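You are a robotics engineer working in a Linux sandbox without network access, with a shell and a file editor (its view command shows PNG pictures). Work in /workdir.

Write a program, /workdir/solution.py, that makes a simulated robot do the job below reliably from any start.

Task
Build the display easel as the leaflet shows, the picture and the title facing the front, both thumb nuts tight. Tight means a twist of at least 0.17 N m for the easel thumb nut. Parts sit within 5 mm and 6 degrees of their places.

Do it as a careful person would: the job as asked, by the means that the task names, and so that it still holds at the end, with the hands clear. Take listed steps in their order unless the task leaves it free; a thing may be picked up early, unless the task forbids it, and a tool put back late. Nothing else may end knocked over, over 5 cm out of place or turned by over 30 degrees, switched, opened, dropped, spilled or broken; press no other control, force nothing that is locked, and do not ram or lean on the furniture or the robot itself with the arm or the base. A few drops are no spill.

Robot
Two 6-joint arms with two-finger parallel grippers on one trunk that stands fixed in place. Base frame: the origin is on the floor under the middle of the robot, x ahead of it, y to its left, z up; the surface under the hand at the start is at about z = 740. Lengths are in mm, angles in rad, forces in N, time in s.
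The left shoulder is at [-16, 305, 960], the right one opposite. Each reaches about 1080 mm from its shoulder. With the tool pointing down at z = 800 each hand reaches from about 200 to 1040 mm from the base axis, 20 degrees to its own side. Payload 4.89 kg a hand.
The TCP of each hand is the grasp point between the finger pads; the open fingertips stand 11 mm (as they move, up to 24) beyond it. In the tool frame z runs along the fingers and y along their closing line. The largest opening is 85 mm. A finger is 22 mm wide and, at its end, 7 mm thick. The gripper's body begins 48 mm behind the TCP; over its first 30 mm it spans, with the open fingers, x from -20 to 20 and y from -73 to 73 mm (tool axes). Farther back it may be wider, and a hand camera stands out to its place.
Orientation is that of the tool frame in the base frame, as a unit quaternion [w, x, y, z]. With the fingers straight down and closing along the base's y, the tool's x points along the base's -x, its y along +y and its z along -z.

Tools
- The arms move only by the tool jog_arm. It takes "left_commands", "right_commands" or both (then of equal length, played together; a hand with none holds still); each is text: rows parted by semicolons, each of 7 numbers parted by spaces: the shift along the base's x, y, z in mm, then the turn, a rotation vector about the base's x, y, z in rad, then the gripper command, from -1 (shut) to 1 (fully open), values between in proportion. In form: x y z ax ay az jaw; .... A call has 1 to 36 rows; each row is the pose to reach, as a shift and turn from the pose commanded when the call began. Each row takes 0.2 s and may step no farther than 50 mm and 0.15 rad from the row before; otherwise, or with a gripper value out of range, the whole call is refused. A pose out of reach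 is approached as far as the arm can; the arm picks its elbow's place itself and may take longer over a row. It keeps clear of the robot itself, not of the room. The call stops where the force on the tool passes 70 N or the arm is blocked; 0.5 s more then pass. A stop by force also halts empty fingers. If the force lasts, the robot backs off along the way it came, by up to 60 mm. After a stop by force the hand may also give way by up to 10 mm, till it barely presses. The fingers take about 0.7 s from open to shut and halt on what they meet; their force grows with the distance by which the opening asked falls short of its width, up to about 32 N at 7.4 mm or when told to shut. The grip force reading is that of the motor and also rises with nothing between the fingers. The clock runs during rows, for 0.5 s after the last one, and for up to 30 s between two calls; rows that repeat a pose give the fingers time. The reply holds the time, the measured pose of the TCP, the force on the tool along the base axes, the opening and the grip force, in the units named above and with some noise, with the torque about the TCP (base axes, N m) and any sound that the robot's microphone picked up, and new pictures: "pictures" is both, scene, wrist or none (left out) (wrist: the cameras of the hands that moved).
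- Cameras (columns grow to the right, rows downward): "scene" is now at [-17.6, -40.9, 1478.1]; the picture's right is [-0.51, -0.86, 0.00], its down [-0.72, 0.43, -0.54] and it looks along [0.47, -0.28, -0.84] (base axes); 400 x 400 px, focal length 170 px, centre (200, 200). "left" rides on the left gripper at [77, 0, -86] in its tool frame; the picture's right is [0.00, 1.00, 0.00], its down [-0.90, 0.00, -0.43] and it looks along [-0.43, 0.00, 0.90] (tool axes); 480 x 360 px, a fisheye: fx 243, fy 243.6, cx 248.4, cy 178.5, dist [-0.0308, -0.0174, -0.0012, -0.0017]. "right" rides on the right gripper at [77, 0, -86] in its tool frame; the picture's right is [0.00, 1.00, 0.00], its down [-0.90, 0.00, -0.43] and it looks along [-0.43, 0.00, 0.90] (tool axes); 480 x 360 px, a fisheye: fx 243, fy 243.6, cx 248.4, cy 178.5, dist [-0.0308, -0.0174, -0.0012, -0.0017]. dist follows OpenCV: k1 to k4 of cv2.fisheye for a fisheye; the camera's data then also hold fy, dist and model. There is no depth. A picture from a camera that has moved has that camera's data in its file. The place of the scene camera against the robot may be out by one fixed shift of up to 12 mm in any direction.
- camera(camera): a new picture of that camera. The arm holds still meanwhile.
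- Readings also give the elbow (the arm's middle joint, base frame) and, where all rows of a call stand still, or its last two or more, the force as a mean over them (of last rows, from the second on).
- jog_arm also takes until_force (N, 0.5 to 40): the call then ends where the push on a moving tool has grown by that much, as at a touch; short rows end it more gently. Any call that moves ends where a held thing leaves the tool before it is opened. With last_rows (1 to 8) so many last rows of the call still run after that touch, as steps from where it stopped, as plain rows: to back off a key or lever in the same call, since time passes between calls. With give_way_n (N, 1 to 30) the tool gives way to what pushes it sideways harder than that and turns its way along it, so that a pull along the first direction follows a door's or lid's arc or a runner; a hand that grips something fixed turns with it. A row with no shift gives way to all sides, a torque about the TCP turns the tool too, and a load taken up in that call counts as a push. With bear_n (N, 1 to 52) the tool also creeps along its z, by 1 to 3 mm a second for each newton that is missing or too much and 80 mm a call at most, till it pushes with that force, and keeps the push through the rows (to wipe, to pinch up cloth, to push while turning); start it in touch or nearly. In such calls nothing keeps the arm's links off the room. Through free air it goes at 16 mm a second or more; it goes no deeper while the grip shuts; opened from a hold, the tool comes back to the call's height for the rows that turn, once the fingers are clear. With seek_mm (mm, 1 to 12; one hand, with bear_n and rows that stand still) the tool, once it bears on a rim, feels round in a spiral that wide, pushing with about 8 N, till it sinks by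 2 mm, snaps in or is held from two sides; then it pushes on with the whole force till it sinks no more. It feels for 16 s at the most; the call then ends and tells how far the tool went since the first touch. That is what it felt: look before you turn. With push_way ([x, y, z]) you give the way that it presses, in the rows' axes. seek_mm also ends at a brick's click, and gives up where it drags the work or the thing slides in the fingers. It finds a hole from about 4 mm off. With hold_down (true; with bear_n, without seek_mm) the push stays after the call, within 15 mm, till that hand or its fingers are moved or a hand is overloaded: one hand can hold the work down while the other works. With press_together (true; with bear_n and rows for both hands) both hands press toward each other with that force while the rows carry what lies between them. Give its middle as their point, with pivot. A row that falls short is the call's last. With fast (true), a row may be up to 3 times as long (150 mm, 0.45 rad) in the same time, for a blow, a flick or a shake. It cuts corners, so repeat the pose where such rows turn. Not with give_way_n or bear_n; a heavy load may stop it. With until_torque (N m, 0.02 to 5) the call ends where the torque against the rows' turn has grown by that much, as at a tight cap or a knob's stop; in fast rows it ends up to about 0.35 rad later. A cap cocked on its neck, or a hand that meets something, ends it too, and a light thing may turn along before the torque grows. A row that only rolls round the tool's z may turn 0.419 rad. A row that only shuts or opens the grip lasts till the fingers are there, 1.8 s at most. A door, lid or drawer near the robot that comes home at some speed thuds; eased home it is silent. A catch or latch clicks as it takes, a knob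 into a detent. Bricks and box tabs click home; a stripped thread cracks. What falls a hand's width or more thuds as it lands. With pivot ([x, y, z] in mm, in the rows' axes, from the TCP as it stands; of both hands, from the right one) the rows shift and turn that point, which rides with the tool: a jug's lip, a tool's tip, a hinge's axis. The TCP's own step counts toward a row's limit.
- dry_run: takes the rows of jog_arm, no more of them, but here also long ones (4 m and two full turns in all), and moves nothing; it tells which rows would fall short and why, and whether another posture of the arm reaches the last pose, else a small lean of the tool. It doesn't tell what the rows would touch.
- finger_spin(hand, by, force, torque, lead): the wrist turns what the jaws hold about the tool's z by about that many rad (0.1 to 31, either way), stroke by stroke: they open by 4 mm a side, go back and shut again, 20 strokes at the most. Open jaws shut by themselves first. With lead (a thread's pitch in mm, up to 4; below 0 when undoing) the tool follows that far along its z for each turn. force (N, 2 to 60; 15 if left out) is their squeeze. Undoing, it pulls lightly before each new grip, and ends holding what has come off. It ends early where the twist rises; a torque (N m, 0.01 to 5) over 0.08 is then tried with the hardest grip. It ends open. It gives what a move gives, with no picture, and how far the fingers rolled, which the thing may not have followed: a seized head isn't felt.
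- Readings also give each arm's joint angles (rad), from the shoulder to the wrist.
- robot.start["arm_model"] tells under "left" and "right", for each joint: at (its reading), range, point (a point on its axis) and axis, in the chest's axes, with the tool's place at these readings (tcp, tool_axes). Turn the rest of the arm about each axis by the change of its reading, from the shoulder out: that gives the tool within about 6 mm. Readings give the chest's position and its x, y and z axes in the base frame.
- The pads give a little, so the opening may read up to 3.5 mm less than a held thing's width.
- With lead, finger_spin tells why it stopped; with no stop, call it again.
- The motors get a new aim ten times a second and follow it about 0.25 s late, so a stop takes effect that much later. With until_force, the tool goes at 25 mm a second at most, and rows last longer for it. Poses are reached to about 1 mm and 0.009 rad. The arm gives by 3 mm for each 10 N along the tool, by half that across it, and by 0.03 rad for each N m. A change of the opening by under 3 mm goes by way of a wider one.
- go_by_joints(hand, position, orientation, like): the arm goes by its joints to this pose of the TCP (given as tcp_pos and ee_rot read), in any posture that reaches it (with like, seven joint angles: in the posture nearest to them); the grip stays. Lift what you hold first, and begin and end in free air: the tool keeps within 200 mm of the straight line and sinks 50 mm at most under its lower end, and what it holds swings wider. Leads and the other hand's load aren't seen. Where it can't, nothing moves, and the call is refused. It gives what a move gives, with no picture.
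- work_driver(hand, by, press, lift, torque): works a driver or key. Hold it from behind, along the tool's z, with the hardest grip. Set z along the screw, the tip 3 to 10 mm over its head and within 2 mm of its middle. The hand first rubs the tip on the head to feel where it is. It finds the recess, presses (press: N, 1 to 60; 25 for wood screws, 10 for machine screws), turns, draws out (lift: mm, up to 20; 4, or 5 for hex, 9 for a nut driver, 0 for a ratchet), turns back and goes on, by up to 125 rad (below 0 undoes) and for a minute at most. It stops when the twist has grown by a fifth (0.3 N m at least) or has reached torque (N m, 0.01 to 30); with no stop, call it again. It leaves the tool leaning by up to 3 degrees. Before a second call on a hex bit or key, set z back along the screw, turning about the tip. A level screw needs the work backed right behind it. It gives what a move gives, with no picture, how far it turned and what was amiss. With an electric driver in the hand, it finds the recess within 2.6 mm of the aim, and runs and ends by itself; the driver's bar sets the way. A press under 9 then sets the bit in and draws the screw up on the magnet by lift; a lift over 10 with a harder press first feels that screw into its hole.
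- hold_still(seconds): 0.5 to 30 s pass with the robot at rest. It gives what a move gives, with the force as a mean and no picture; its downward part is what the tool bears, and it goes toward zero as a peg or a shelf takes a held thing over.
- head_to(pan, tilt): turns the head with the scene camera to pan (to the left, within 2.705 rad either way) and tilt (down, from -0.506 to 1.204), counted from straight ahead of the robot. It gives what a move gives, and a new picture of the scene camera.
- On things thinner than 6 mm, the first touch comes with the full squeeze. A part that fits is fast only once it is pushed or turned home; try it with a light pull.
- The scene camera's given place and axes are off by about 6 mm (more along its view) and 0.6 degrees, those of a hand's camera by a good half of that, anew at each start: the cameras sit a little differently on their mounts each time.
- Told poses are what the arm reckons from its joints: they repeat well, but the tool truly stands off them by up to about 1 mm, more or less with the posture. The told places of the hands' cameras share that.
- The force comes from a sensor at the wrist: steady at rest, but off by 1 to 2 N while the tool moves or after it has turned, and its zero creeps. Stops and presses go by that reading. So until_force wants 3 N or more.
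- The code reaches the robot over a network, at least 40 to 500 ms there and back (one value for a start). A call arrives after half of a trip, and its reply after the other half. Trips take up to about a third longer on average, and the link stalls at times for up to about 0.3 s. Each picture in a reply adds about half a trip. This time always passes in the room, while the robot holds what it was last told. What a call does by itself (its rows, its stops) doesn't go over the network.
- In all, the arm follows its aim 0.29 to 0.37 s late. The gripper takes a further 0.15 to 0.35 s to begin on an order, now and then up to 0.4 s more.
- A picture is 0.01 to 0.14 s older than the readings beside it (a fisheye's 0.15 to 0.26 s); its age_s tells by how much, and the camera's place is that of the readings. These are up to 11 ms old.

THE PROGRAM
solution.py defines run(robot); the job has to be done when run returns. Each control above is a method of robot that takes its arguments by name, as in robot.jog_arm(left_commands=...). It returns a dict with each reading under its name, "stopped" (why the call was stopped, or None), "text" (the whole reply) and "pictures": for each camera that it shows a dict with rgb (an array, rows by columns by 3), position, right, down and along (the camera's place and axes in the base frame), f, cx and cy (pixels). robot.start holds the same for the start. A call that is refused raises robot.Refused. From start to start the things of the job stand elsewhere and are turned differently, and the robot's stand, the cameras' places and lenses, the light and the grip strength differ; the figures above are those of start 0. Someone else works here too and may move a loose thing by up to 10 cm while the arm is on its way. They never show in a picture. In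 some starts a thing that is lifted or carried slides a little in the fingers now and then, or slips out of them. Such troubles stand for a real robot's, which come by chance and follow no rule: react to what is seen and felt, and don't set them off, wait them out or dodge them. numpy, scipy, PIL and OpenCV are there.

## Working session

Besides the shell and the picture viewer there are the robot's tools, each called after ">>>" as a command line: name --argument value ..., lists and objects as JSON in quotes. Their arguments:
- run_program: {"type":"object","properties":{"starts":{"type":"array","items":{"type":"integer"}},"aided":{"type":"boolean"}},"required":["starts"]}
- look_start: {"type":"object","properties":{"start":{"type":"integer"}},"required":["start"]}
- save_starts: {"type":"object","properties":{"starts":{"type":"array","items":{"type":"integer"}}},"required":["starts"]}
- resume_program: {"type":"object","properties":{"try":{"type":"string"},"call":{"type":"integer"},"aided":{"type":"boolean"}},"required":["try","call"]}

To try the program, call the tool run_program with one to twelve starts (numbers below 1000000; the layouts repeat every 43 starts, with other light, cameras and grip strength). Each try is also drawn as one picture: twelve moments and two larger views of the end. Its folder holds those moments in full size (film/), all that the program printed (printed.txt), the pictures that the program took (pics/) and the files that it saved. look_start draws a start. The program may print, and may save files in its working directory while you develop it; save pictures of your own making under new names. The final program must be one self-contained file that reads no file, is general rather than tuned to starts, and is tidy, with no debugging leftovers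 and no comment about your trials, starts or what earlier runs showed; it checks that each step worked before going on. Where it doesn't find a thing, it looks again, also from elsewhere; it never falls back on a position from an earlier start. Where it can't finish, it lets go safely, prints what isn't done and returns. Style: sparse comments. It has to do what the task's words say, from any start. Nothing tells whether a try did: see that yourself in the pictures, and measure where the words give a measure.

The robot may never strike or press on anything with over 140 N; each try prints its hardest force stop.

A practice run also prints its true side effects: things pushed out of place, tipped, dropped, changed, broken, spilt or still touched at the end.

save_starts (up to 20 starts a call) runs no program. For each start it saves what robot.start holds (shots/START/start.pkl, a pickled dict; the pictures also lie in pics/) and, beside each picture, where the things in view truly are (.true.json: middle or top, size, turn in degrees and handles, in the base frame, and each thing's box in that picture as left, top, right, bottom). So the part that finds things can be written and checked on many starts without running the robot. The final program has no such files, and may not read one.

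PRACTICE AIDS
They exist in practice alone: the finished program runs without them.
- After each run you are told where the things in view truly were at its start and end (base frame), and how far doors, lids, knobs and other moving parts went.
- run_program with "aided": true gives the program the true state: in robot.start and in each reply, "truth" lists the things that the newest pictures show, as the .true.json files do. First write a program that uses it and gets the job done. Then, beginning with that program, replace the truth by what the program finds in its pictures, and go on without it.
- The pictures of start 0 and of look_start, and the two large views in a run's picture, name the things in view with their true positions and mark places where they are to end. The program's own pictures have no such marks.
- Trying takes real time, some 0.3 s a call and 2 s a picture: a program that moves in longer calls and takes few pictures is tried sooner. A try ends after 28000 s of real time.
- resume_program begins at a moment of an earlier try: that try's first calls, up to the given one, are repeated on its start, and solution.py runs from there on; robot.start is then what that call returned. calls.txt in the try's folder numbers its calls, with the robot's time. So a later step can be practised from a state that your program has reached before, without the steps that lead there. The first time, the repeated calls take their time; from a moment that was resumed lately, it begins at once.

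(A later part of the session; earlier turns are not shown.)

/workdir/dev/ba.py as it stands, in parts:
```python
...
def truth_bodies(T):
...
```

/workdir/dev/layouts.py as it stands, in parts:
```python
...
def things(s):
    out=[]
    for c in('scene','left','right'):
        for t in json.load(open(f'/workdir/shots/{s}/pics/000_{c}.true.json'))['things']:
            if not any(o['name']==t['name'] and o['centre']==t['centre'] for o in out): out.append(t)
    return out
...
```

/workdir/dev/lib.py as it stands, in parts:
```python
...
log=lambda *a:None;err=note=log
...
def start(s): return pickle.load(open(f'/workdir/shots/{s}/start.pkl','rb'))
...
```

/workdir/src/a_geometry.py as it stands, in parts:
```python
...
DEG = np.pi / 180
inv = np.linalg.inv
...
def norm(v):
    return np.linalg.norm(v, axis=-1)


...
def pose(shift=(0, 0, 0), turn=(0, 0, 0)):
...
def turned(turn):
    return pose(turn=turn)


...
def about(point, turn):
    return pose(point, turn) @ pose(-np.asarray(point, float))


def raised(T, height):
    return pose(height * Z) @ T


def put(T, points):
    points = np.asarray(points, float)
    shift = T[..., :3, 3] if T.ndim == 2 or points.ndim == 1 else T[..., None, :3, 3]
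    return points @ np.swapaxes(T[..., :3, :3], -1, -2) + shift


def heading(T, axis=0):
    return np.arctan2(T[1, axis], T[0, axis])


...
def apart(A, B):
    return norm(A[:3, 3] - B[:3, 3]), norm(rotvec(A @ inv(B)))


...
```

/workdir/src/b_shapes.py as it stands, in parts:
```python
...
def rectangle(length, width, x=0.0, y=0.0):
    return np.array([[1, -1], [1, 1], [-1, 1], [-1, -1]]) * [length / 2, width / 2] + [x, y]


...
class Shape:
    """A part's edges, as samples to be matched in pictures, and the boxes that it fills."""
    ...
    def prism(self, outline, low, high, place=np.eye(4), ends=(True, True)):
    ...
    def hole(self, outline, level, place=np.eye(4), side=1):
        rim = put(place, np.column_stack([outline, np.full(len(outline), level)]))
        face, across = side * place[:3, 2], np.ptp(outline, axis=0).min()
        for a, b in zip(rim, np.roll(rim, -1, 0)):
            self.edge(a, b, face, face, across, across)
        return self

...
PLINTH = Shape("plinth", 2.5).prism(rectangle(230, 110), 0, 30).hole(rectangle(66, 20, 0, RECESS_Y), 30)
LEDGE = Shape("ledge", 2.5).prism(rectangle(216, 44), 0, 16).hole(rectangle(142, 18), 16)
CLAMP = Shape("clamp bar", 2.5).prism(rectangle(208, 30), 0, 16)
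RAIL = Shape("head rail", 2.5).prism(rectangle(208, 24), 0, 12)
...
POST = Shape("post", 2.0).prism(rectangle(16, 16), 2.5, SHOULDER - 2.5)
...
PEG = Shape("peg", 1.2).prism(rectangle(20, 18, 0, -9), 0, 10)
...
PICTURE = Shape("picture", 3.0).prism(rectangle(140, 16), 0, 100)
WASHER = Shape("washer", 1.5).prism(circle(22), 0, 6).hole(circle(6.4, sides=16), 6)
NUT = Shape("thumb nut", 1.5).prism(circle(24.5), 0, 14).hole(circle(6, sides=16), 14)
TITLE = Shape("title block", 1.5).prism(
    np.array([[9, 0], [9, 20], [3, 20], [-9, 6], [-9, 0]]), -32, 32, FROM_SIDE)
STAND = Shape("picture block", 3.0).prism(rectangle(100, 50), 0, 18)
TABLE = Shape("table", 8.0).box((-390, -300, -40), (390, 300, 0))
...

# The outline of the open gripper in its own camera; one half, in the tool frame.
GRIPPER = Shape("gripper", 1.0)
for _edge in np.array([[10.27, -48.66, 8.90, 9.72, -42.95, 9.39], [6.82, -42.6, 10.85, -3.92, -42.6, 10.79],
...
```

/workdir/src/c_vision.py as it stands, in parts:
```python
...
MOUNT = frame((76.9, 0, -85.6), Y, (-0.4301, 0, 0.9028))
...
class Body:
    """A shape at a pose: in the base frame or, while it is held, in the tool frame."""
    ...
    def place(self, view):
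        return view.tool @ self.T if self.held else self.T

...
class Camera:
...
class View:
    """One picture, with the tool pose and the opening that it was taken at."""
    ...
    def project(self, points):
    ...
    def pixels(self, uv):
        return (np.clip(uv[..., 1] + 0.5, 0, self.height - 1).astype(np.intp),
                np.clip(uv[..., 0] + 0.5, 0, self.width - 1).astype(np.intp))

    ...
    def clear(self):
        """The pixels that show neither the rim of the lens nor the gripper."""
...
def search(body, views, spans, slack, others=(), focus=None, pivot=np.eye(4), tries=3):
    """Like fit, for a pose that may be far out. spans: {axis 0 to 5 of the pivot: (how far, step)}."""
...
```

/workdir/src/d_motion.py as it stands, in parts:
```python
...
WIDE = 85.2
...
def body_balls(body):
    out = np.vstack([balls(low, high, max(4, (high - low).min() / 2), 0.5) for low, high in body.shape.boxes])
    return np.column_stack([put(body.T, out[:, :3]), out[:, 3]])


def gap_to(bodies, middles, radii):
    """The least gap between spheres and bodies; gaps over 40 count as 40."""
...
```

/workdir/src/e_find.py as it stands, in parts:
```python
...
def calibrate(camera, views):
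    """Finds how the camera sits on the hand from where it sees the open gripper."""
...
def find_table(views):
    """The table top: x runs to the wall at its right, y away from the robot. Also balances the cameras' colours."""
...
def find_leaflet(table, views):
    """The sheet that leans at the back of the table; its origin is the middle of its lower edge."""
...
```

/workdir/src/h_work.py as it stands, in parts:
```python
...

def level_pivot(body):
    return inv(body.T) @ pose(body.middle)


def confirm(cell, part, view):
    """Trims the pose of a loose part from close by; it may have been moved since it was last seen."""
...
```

```bash
cd /workdir && cat >> src/e_find.py <<'E'


# A hue is log(red / green) and log(blue / green), then how far each may be out.
DARK_WOOD, LIGHT_WOOD, BRASS = (0.21, -0.14, 0.12, 0.11), (0.14, -0.27, 0.11, 0.12), (0.11, -0.6, 0.16, 0.22)
HUES = {PLINTH: DARK_WOOD, PICTURE: (-0.14, 0.11, 0.07, 0.07), LEDGE: LIGHT_WOOD, POST: LIGHT_WOOD,
        CLAMP: (-0.35, -0.04, 0.12, 0.1), RAIL: DARK_WOOD, TITLE: BRASS, NUT: BRASS,
        PEG: (-0.02, 0.04, 0.12, 0.11), WASHER: (-0.1, 0.06, 0.08, 0.07)}
# The ways a part can lie, as turns about its x and then its z; the usual one first.
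LIES = {PLINTH: [(0, 0, 0)], PICTURE: [(0, 0, 0), (90, 0, 0)], POST: [(-90, 0, 0), (0, 90, 0)],
        LEDGE: [(0, 0, 0), (90, 0, 0), (180, 0, 0)], CLAMP: [(0, 0, 0), (90, 0, 0), (180, 0, 0)],
        RAIL: [(0, 0, 0), (90, 0, 0)], TITLE: [(0, 0, 0), (-90, 0, 0), (130.6, 0, 0)],
        NUT: [(0, 0, 0), (90, 0, 0)], PEG: [(0, 0, 0), (0, 90, 0)], WASHER: [(0, 0, 0)]}


def shows(view, hue):
    """How well each pixel has the hue."""
    red, green, blue = np.moveaxis(np.log(cv2.GaussianBlur(view.colours, (0, 0), 1.0) + 6), -1, 0)
    out = ((red - green - hue[0]) / hue[2]) ** 2 + ((np.maximum(blue - green, -0.6) - hue[1]) / hue[3]) ** 2
    return (1 / (1 + out ** 2)).astype(np.float32)


def uncovered(view, bodies):
    """The clear pixels that show none of the bodies."""
    mask = view.clear.astype(np.uint8)
    for body in bodies:
        for low, high in body.shape.boxes:
            cuts = [itertools.pairwise(np.linspace(a, b, 2 + int((b - a) / 60))) for a, b in zip(low, high)]
            blocks = [list(itertools.product(*block)) for block in itertools.product(*cuts)]
            for uv in view.project(put(body.place(view), blocks)):
                if np.ptp(uv, axis=0).max() < 400:
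                    cv2.fillConvexPoly(mask, cv2.convexHull(np.round(uv).astype(np.int32)), 0)
    return mask


def level_pivot(body):
    return inv(body.T) @ pose(body.middle)


def level_slack(body, height=0.3):
    return [3, 3, height, 0, 0, 0 if body.shape in (WASHER, NUT) and abs(body.T[2, 2]) > 0.9 else 0.1]


def candidates(shape, lie, maps, table, plinth, count):
    """Poses at which the part, lying that way, would cover a patch of its own hue."""
    step = 2.5
    T = turned(np.multiply(lie, DEG)) @ pose(-shape.middle)
    outline = put(T, shape.samples[:, :3])
    T = raised(T, 6 * (shape is PICTURE and not any(lie)) - outline[:, 2].min())
    x, y = np.meshgrid(*[np.arange(-h, h, step) for h in TABLE.high[:2]])
    floor = put(table.T, np.stack([x, y, 0 * x], -1))
    if plinth:
        floor[(abs(put(inv(plinth.T), floor)[..., :2]) < PLINTH.high[:2]).all(2), 2] += PLINTH.high[2]
    votes, weights = 0, 0.02
    for view, hue, valid in maps:
        top = floor + 0.9 * np.ptp(outline[:, 2]) * Z + (15 if shape is PICTURE and not any(lie) else 0) * Z
        at, sight = view.pixels(view.project(top.astype(np.float32))), view.eye[:3, 3] - top
        weight = valid[at] * (sight[..., 2] / norm(sight)) ** 4
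        votes, weights = votes + weight * hue[at], weights + weight
    chart, scores = (votes / weights).astype(np.float32), []
    radius = int(norm(outline[:, :2]).max() / step) + 6
    yaws = [0] if shape in (WASHER, NUT) and not any(lie) else np.arange(0, 360 if shape is PEG else 180, 4 if radius > 30 else 12)
    for yaw in yaws:
        mask = np.zeros((2 * radius + 1,) * 2, np.uint8)
        for block in put(turned(yaw * DEG * Z) @ T, shape.corners).reshape(-1, 8, 3)[:1 + (shape is PEG)]:
            cv2.fillConvexPoly(mask, cv2.convexHull(np.round(block[:, :2] / step * 0.97 + radius).astype(np.int32)), 1)
        ring = cv2.dilate(mask, np.ones((7, 7), np.uint8)) - mask
        scores.append(cv2.filter2D(chart, -1, mask / mask.sum() - 0.8 * ring / ring.sum(), borderType=cv2.BORDER_CONSTANT))
    score, turn, found = np.max(scores, 0), np.argmax(scores, 0), []
    while len(found) < count and score.max() > 0.2:
        at = np.unravel_index(score.argmax(), score.shape)
        found.append((score[at], pose(floor[at], yaws[turn[at]] * DEG * Z) @ T))
        local = put(inv(found[-1][1]), floor * [1, 1, 0] + (floor[at][2] + 3) * Z)
        score[((local > shape.low - 8) & (local < shape.high + 8)).all(2)] = 0
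    return found


def faces_back(picture, views):
    """Whether the views show the picture's wooden back on its front side."""
    x, z = np.meshgrid(np.linspace(-55, 55, 9), np.linspace(25, 90, 6))
    votes = 0
    for view in views:
        eye = put(inv(picture.place(view)), view.eye[:3, 3])
        face = np.stack([x, 8 * np.sign(eye[1]) + 0 * x, z], -1)
        at = view.pixels(view.project(put(picture.place(view), face)))
        weight = np.sign(eye[1]) * max(0, abs(eye[1]) - 20) / norm(eye - PICTURE.middle) ** 3
        votes += weight * (view.clear[at] * (shows(view, LIGHT_WOOD)[at] - 0.35)).sum()
    return votes < 0


def evidence(body):
    return body.seen * (body.match - 0.4)


def find(shape, count, views, table, known, plinth=None, tumbled=False):
    """Up to count parts of this shape that the views show besides the known bodies, the surest first."""
    cover = [b for b in known if b is not plinth or shape is RAIL]
    maps = [(v, shows(v, HUES[shape]), uncovered(v, cover)) for v in views]
    trials = []
    for lie in LIES[shape][:None if tumbled else 1]:
        for colour, T in candidates(shape, lie, maps, table, plinth, count + (6 if shape is WASHER else 2)):
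            middle = put(T, np.mean(shape.boxes[0], 0))
            near = sorted((v for v, _, valid in maps if valid[v.pixels(v.project(put(T, shape.corners)))].any()),
                          key=lambda v: norm(v.eye[:3, 3] - middle))[:5]
            for flip in (0, np.pi) if shape in (PLINTH, POST, TITLE) or lie[0] == 90 else (0,):
                body = Body(shape, about(middle, flip * Z) @ T)
                slack = level_slack(body)
                swing = 3 / norm(shape.high - shape.middle)
                search(body, near, {0: (6, 2), 1: (6, 2), 5: (2 * swing * (slack[5] > 0), swing)}, slack, known,
                       pivot=level_pivot(body), tries=2)
                body.colour = colour
                TRIALS.append(body)  #D
                if body.seen > 12 and body.match > 0.45 and body.match + 0.5 * colour > 0.8:
                    trials.append((body.match + 0.5 * colour + 0.05 * np.log(evidence(body)) - 0.03 * (lie != LIES[shape][0]), body))
    found = []
    for _, body in sorted(trials, key=lambda t: -t[0]):
        spheres = body_balls(body)
        if len(found) < count and gap_to([b for b in known + found if b.shape is not STAND], spheres[:, :3], spheres[:, 3]) > -4:
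            if shape is PICTURE and faces_back(body, views):
                body.T = body.T @ turned(np.pi * Z)
            found.append(body)
    return found
TRIALS = []  #D
E
python3 - <<'E'
p='/workdir/src/h_work.py';s=open(p).read()
s=s.replace('''def level_pivot(body):
    return inv(body.T) @ pose(body.middle)


''','')
open(p,'w').write(s)
p='/workdir/src/b_shapes.py';s=open(p).read()
s=s.replace('CLAMP = Shape("clamp bar", 2.5).prism(rectangle(208, 30), 0, 16)','CLAMP = Shape("clamp bar", 2.5).prism(rectangle(208, 30), 0, 16).hole(rectangle(142, 18), 0, side=-1)')
s=s.replace('''
# The outline of the open''','''KIT = {PLINTH: 1, PICTURE: 1, LEDGE: 1, POST: 2, CLAMP: 1, RAIL: 1, TITLE: 1, NUT: 2, PEG: 2, WASHER: 2}

# The outline of the open''')
open(p,'w').write(s)
E
cd dev; cat > t_find.py <<'E'
from lib import *
from layouts import things
from ba import truth_bodies
import time
def judge(tag,V,t,l,B,tumbled=False):
    known=[l];pl=None;o=[];t0=time.time()
    for sh,n in KIT.items():
        TRIALS.clear();F=find(sh,n,V,t,known,pl,tumbled);known+=F
        if sh is PLINTH and F: pl=F[0]
        if sh is PICTURE and F: known.append(Body(STAND,F[0].T@pose(-6*Z)))
        TB=[b for b in B if b.shape is sh]
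        def ok(f,b): return norm(f.middle-b.middle)<6 and (sh in(WASHER,NUT) or min(apart(f.T@S,b.T)[1] for S in sh.likenesses)<.15)
        for b in TB:
            if not any(ok(f,b) for f in F): o.append(f'MISS {sh.name} '+' '.join('(m%.2f c%.2f s%.0f)'%(x.match,x.colour,x.seen) for x in TRIALS if ok(x,b)))
        for f in F:
            if not any(ok(f,b) for b in TB) and len(TB)==n: o.append('FALSE %s m%.2f c%.2f s%.0f d%.0f'%(sh.name,f.match,f.colour,f.seen,min(norm(f.middle-b.middle) for b in TB)))
        for x in TRIALS:
            if len(TB)==n: ST.setdefault(sh.name,[]).append((any(ok(x,b) for b in TB),min(norm(x.middle-b.middle) for b in TB)<30,x.match,x.colour))
    if o: print(tag,'%.0fs'%(time.time()-t0),*o,sep='; ',flush=True)
ST={}
def stats():
    for k,v in ST.items():
        v=np.array(v);P=lambda m,q:np.percentile(v[m][:,2:],q,0).ravel() if m.any() else ''
        print('%-12s'%k,'true',P(v[:,0]>0,[0,10,50]),'flip',P((v[:,0]==0)&(v[:,1]>0),[50,100]),'false',P(v[:,1]==0,[50,100]))
if __name__=='__main__':
  for s in eval(sys.argv[1]):
    d=start(s);c=d['pictures']
    V=[View(c['scene'],Camera(np.eye(4)))]
    for h in('left','right'):
        cam=Camera(MOUNT);v=View(c[h],cam,WIDE);calibrate(cam,[v]);V.append(v)
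    t=find_table(V);l=find_leaflet(t,V)
    judge(s,V[1:],t,l,truth_bodies(things(s)))
  stats()
E
export OMP_NUM_THREADS=1 OPENBLAS_NUM_THREADS=1; time (timeout 550 python3 t_find.py "range(0,23)" > /tmp/o1 & timeout 550 python3 t_find.py "range(23,46)" >/tmp/o2; wait); cat /tmp/o1 /tmp/o2
```

```text
0; 3s; MISS plinth ; MISS picture ; MISS ledge ; MISS post ; MISS post ; MISS clamp bar ; MISS head rail ; MISS title block ; MISS thumb nut (m0.50 c0.47 s24); MISS thumb nut (m0.54 c0.45 s31); MISS peg ; MISS peg ; MISS washer (m1.00 c0.72 s8); MISS washer (m1.00 c0.77 s10)
1; 2s; MISS plinth ; MISS picture ; MISS ledge ; MISS post ; MISS post ; MISS clamp bar ; MISS head rail ; MISS title block ; MISS peg ; MISS peg 
2; 3s; MISS plinth ; MISS picture ; MISS ledge ; MISS post ; MISS post ; MISS clamp bar ; MISS head rail ; MISS title block ; MISS peg ; MISS peg ; MISS washer (m0.72 c0.56 s15); FALSE washer m0.74 c0.50 s16 d284
3; 3s; MISS plinth ; MISS picture ; MISS ledge ; MISS post ; MISS post ; MISS clamp bar ; MISS head rail ; MISS title block ; MISS peg ; MISS peg 
4; 3s; MISS plinth ; MISS picture ; MISS ledge ; MISS post ; MISS post ; MISS clamp bar ; MISS head rail ; MISS title block ; MISS thumb nut (m0.77 c0.58 s12); MISS peg ; MISS peg ; MISS washer (m0.87 c0.63 s9); MISS washer (m1.00 c0.63 s8); FALSE washer m0.73 c0.43 s18 d107; FALSE washer m0.68 c0.45 s18 d201
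5; 3s; MISS plinth ; MISS picture ; MISS ledge ; MISS post ; MISS post ; MISS clamp bar ; MISS head rail ; MISS title block ; MISS thumb nut (m0.55 c0.50 s26); MISS peg ; MISS peg 
6; 3s; MISS plinth ; MISS picture ; MISS ledge ; MISS post ; MISS post ; MISS clamp bar ; MISS head rail ; MISS title block ; MISS peg ; MISS peg 
7; 2s; MISS plinth ; MISS picture ; MISS ledge ; MISS post ; MISS post ; MISS clamp bar ; MISS head rail ; MISS title block ; MISS peg ; MISS peg 
8; 3s; MISS plinth ; MISS picture ; MISS ledge ; MISS post ; MISS post ; MISS clamp bar ; MISS head rail ; MISS title block ; MISS peg ; MISS peg 
9; 3s; MISS plinth ; MISS picture ; MISS ledge ; MISS post ; MISS post ; MISS clamp bar ; MISS head rail ; MISS title block ; MISS peg ; MISS peg 
10; 2s; MISS plinth ; MISS picture ; MISS ledge ; MISS post ; MISS post ; MISS clamp bar ; MISS head rail ; MISS title block ; MISS peg ; MISS peg ; MISS washer 
11; 3s; MISS plinth ; MISS picture ; MISS ledge ; MISS post ; MISS post ; MISS clamp bar ; MISS head rail ; MISS title block ; MISS thumb nut (m0.45 c0.50 s30); MISS thumb nut (m0.48 c0.50 s27); MISS peg ; MISS peg 
12; 3s; MISS plinth ; MISS picture ; MISS ledge ; MISS post ; MISS post ; MISS clamp bar ; MISS head rail ; MISS title block ; MISS peg ; MISS peg 
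13; 3s; MISS plinth ; MISS picture ; MISS ledge ; MISS post ; MISS post ; MISS clamp bar ; MISS head rail ; MISS title block ; MISS peg ; MISS peg 
14; 3s; MISS plinth ; MISS picture ; MISS ledge ; MISS post ; MISS post ; MISS clamp bar ; MISS head rail ; MISS title block ; MISS peg ; MISS peg 
15; 3s; MISS plinth ; MISS picture ; MISS ledge ; MISS post ; MISS post ; MISS clamp bar ; MISS head rail ; MISS title block ; MISS peg ; MISS peg 
16; 3s; MISS plinth ; MISS picture ; MISS ledge ; MISS post ; MISS post ; MISS clamp bar ; MISS head rail ; MISS title block ; MISS peg ; MISS peg ; MISS washer (m0.83 c0.71 s9)
17; 3s; MISS plinth ; MISS picture ; MISS ledge ; MISS post ; MISS post ; MISS clamp bar ; MISS head rail ; MISS title block ; MISS peg ; MISS peg ; MISS washer (m0.85 c0.62 s11)
18; 2s; MISS plinth ; MISS picture ; MISS ledge ; MISS post ; MISS post ; MISS clamp bar ; MISS head rail ; MISS title block ; MISS thumb nut (m0.48 c0.32 s33); MISS peg ; MISS peg 
19; 3s; MISS plinth ; MISS picture ; MISS ledge ; MISS post ; MISS post ; MISS clamp bar ; MISS head rail ; MISS title block ; MISS peg ; MISS peg ; MISS washer ; MISS washer 
20; 3s; MISS plinth ; MISS picture ; MISS ledge ; MISS post ; MISS post ; MISS clamp bar ; MISS head rail ; MISS title block ; MISS peg ; MISS peg ; MISS washer 
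21; 3s; MISS plinth ; MISS picture ; MISS ledge ; MISS post ; MISS post ; MISS clamp bar ; MISS head rail ; MISS title block ; MISS thumb nut (m0.52 c0.53 s25); MISS peg ; MISS peg 
22; 3s; MISS plinth ; MISS picture ; MISS ledge ; MISS post ; MISS post ; MISS clamp bar ; MISS head rail ; MISS title block ; MISS peg ; MISS peg 
plinth       true  flip [0.12 0.58 0.2  0.72] false [0.17 0.37 0.28 0.52]
picture      true  flip [0.09 0.54 0.19 0.72] false [0.09 0.47 0.31 0.62]
ledge        true  flip [0.12 0.64 0.19 0.78] false [0.1  0.53 0.24 0.64]
post         true  flip [0.09 0.65 0.27 0.82] false [0.1  0.62 0.3  0.82]
clamp bar    true  flip [0.13 0.63 0.3  0.8 ] false [0.12 0.56 0.26 0.67]
head rail    true  flip [0.11 0.61 0.25 0.76] false [0.16 0.49 0.24 0.61]
title block  true  flip [0.14 0.48 0.4  0.76] false [0.2  0.32 0.28 0.49]
thumb nut    true [0.45 0.27 0.53 0.41 0.68 0.52] flip  false [0.34 0.46 0.55 0.57]
peg          true  flip [0.25 0.54 0.5  0.68] false [0.21 0.51 0.67 0.6 ]
washer       true [0.59 0.5  0.65 0.54 0.83 0.63] flip [0.63 0.51 0.74 0.55] false [0.3  0.48 0.78 0.67]
23; 3s; MISS plinth ; MISS picture ; MISS ledge ; MISS post ; MISS post ; MISS clamp bar ; MISS head rail ; MISS title block ; MISS thumb nut (m0.53 c0.53 s29); MISS peg ; MISS peg ; MISS washer (m0.79 c0.63 s8); FALSE washer m0.80 c0.55 s17 d79
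24; 3s; MISS plinth ; MISS picture ; MISS ledge ; MISS post ; MISS post ; MISS clamp bar ; MISS head rail ; MISS title block ; MISS thumb nut (m0.52 c0.51 s26); MISS peg ; MISS peg 
25; 3s; MISS plinth ; MISS picture ; MISS ledge ; MISS post ; MISS post ; MISS clamp bar ; MISS head rail ; MISS title block ; MISS peg ; MISS peg 
26; 2s; MISS plinth ; MISS picture ; MISS ledge ; MISS post ; MISS post ; MISS clamp bar ; MISS head rail ; MISS title block ; MISS thumb nut (m0.49 c0.45 s25); MISS thumb nut (m0.54 c0.49 s23); MISS peg ; MISS peg ; MISS washer (m0.85 c0.76 s9)
27; 2s; MISS plinth ; MISS picture ; MISS ledge ; MISS post ; MISS post ; MISS clamp bar ; MISS head rail ; MISS title block ; MISS peg ; MISS peg 
28; 3s; MISS plinth ; MISS picture ; MISS ledge ; MISS post ; MISS post ; MISS clamp bar ; MISS head rail ; MISS title block ; MISS peg ; MISS peg ; MISS washer (m0.85 c0.62 s9)
29; 3s; MISS plinth ; MISS picture ; MISS ledge ; MISS post ; MISS post ; MISS clamp bar ; MISS head rail ; MISS title block ; MISS peg ; MISS peg ; MISS washer (m0.90 c0.65 s10)
30; 3s; MISS plinth ; MISS picture ; MISS ledge ; MISS post ; MISS post ; MISS clamp bar ; MISS head rail ; MISS title block ; MISS peg ; MISS peg 
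31; 2s; MISS plinth ; MISS picture ; MISS ledge ; MISS post ; MISS post ; MISS clamp bar ; MISS head rail ; MISS title block ; MISS peg ; MISS peg 
32; 3s; MISS plinth ; MISS picture ; MISS ledge ; MISS post ; MISS post ; MISS clamp bar ; MISS head rail ; MISS title block ; MISS peg ; MISS peg 
33; 3s; MISS plinth ; MISS picture ; MISS ledge ; MISS post ; MISS post ; MISS clamp bar ; MISS head rail ; MISS title block ; MISS peg ; MISS peg 
34; 2s; MISS plinth ; MISS picture ; MISS ledge ; MISS post ; MISS post ; MISS clamp bar ; MISS head rail ; MISS title block ; MISS peg ; MISS peg 
35; 2s; MISS plinth ; MISS picture ; MISS ledge ; MISS post ; MISS post ; MISS clamp bar ; MISS head rail ; MISS title block ; MISS peg ; MISS peg 
36; 3s; MISS plinth ; MISS picture ; MISS ledge ; MISS post ; MISS post ; MISS clamp bar ; MISS head rail ; MISS title block ; MISS peg ; MISS peg 
37; 2s; MISS plinth ; MISS picture ; MISS ledge ; MISS post ; MISS post ; MISS clamp bar ; MISS head rail ; MISS title block ; MISS peg ; MISS peg 
38; 2s; MISS plinth ; MISS picture ; MISS ledge ; MISS post ; MISS post ; MISS clamp bar ; MISS head rail ; MISS title block ; MISS thumb nut (m0.47 c0.36 s35); MISS thumb nut (m0.51 c0.56 s34); MISS peg ; MISS peg ; MISS washer (m0.88 c0.47 s7)
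39; 3s; MISS plinth ; MISS picture ; MISS ledge ; MISS post ; MISS post ; MISS clamp bar ; MISS head rail ; MISS title block ; MISS thumb nut ; FALSE thumb nut m0.61 c0.53 s25 d6; MISS peg ; MISS peg 
40; 3s; MISS plinth ; MISS picture ; MISS ledge ; MISS post ; MISS post ; MISS clamp bar ; MISS head rail ; MISS title block ; MISS peg ; MISS peg ; MISS washer 
41; 3s; MISS plinth ; MISS picture ; MISS ledge ; MISS post ; MISS post ; MISS clamp bar ; MISS head rail ; MISS title block ; MISS peg ; MISS peg 
42; 3s; MISS plinth ; MISS picture ; MISS ledge ; MISS post ; MISS post ; MISS clamp bar ; MISS head rail ; MISS title block ; MISS peg ; MISS peg 
43; 3s; MISS plinth ; MISS picture ; MISS ledge ; MISS post ; MISS post ; MISS clamp bar ; MISS head rail ; MISS title block ; MISS peg ; MISS peg ; MISS washer (m0.83 c0.48 s8)
44; 2s; MISS plinth ; MISS picture ; MISS ledge ; MISS post ; MISS post ; MISS clamp bar ; MISS head rail ; MISS title block ; MISS thumb nut (m0.55 c0.44 s33); MISS peg ; MISS peg ; MISS washer (m0.52 c0.49 s15)
45; 3s; MISS plinth ; MISS picture ; MISS ledge ; MISS post ; MISS post ; MISS clamp bar ; MISS head rail ; MISS title block ; MISS peg ; MISS peg ; MISS washer (m0.64 c0.37 s17); FALSE washer m0.76 c0.49 s17 d293
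plinth       true  flip [0.11 0.62 0.2  0.75] false [0.17 0.35 0.32 0.5 ]
picture      true  flip [0.08 0.55 0.2  0.68] false [0.11 0.35 0.29 0.57]
ledge        true  flip [0.11 0.64 0.21 0.79] false [0.09 0.53 0.2  0.64]
post         true  flip [0.1  0.66 0.3  0.79] false [0.11 0.61 0.37 0.75]
clamp bar    true  flip [0.12 0.6  0.32 0.81] false [0.12 0.56 0.21 0.67]
head rail    true  flip [0.12 0.58 0.28 0.77] false [0.13 0.47 0.32 0.57]
title block  true  flip [0.14 0.47 0.4  0.73] false [0.14 0.31 0.35 0.39]
thumb nut    true [0.47 0.25 0.53 0.34 0.66 0.52] flip [0.61 0.53 0.61 0.53] false [0.36 0.46 0.5  0.61]
peg          true  flip [0.22 0.56 0.5  0.68] false [0.21 0.49 0.65 0.58]
washer       true [0.52 0.37 0.67 0.48 0.85 0.61] flip  false [0.32 0.46 0.8  0.73]
real	1m26.230s
user	2m41.536s
sys	0m5.094s
```

```bash
cd /workdir && python3 - <<'E'
p='/workdir/src/e_find.py';s=open(p).read()
s=s.replace("pose(floor[at], yaws[turn[at]] * DEG * Z)","pose(floor[at], (heading(table.T) + yaws[turn[at]] * DEG) * Z)").replace("body.seen > 12","body.seen > 6")
open(p,'w').write(s)
E
cd dev; export OMP_NUM_THREADS=1 OPENBLAS_NUM_THREADS=1; timeout 550 python3 t_find.py "range(0,46)" > /tmp/o1; cut -c1-200 /tmp/o1 | tail -40
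```

```text
8; 3s; MISS picture ; MISS post ; MISS post ; MISS peg 
9; 3s; MISS picture ; MISS head rail ; FALSE head rail m0.79 c0.59 s88 d6; MISS peg 
10; 3s; MISS ledge ; MISS clamp bar ; FALSE clamp bar m0.73 c0.52 s110 d8; MISS peg ; MISS washer 
11; 3s; MISS title block ; FALSE title block m0.68 c0.45 s51 d6; MISS thumb nut (m0.45 c0.50 s30); MISS thumb nut (m0.48 c0.50 s27); MISS peg (m0.53 c0.41 s36)
15; 3s; MISS ledge ; MISS clamp bar ; MISS peg 
16; 3s; MISS plinth ; FALSE plinth m0.62 c0.56 s368 d6; MISS picture ; MISS title block (m0.60 c0.38 s54); MISS peg ; MISS peg 
17; 3s; MISS plinth (m0.46 c0.58 s358); MISS title block (m0.51 c0.47 s47)
18; 2s; MISS post (m0.89 c0.70 s75); FALSE post m0.91 c0.70 s64 d28; MISS head rail ; MISS thumb nut (m0.48 c0.32 s33); MISS peg 
19; 3s; MISS picture ; FALSE picture m0.61 c0.56 s123 d11; MISS washer ; MISS washer 
20; 3s; MISS post (m0.44 c0.76 s184); MISS title block (m0.52 c0.63 s54); FALSE title block m0.53 c0.63 s59 d3; MISS peg (m0.50 c0.50 s38); MISS peg (m0.55 c0.51 s30); MISS washer ; FALSE washer m0.71
21; 3s; MISS plinth ; FALSE plinth m0.66 c0.38 s265 d13; MISS picture ; FALSE picture m0.57 c0.49 s92 d25; MISS peg (m0.51 c0.53 s29)
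22; 3s; MISS peg 
23; 3s; MISS picture ; MISS post ; MISS thumb nut (m0.53 c0.53 s29); MISS peg 
24; 3s; MISS plinth ; MISS head rail (m0.59 c0.37 s33); FALSE head rail m0.70 c0.35 s137 d340; MISS thumb nut (m0.52 c0.51 s26); MISS peg (m0.40 c0.47 s32); MISS peg (m0.46 c0.51 s33)
25; 3s; MISS plinth 
26; 3s; MISS plinth ; FALSE plinth m0.66 c0.58 s259 d22; MISS clamp bar ; FALSE clamp bar m0.80 c0.44 s83 d9; MISS thumb nut (m0.50 c0.45 s25); MISS thumb nut (m0.54 c0.49 s23); MISS peg 
27; 3s; MISS picture ; MISS post ; FALSE post m0.79 c0.70 s52 d12; MISS clamp bar ; MISS peg 
28; 3s; MISS peg 
29; 3s; MISS clamp bar ; FALSE clamp bar m0.68 c0.60 s121 d7; MISS head rail ; FALSE head rail m0.70 c0.57 s53 d21
31; 2s; MISS picture ; MISS post ; MISS head rail ; FALSE head rail m0.74 c0.55 s96 d18
33; 3s; MISS clamp bar ; MISS peg ; MISS peg 
35; 3s; MISS head rail ; FALSE head rail m0.95 c0.51 s50 d8
36; 3s; MISS picture 
37; 2s; MISS clamp bar ; FALSE clamp bar m0.62 c0.41 s124 d55; MISS head rail (m0.90 c0.53 s85); MISS peg ; MISS peg 
38; 3s; MISS picture ; FALSE picture m0.63 c0.45 s109 d21; MISS title block (m0.54 c0.43 s55); MISS thumb nut (m0.47 c0.36 s35); MISS thumb nut (m0.51 c0.56 s34)
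39; 3s; MISS thumb nut ; FALSE thumb nut m0.64 c0.53 s23 d6
40; 3s; MISS washer ; MISS washer 
41; 3s; MISS ledge ; FALSE ledge m0.76 c0.58 s249 d10; MISS peg (m0.49 c0.51 s27)
44; 2s; MISS picture ; MISS clamp bar ; MISS head rail ; MISS thumb nut (m0.55 c0.44 s33); MISS peg ; MISS washer (m0.52 c0.49 s15)
45; 3s; MISS washer (m0.64 c0.37 s17); FALSE washer m0.69 c0.50 s15 d45
plinth       true [0.46 0.43 0.59 0.51 0.78 0.63] flip [0.62 0.58 0.81 0.75] false [0.27 0.25 0.49 0.33]
picture      true [0.48 0.44 0.61 0.5  0.74 0.61] flip [0.61 0.49 0.63 0.56] false [0.3  0.35 0.57 0.62]
ledge        true [0.63 0.34 0.75 0.6  0.86 0.69] flip [0.56 0.39 0.76 0.58] false [0.45 0.31 0.71 0.44]
post         true [0.44 0.24 0.72 0.49 0.88 0.67] flip [0.77 0.66 0.92 0.82] false [0.45 0.29 0.85 0.79]
clamp bar    true [0.51 0.32 0.61 0.61 0.82 0.68] flip [0.68 0.52 0.8  0.6 ] false [0.32 0.28 0.63 0.48]
head rail    true [0.53 0.25 0.73 0.48 0.92 0.62] flip [0.74 0.55 0.95 0.59] false [0.43 0.27 0.9  0.43]
title block  true [0.51 0.34 0.57 0.44 0.76 0.59] flip [0.51 0.57 0.74 0.76] false [0.19 0.3  0.4  0.49]
thumb nut    true [0.45 0.25 0.54 0.36 0.68 0.52] flip [0.64 0.53 0.64 0.53] false [0.28 0.31 0.35 0.48]
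peg          true [0.4  0.41 0.52 0.48 0.68 0.57] flip [0.38 0.53 0.44 0.54] false [0.23 0.49 0.67 0.6 ]
washer       true [0.52 0.37 0.66 0.53 0.83 0.62] flip [0.59 0.51 0.71 0.55] false [0.3  0.45 0.74 0.73]
```

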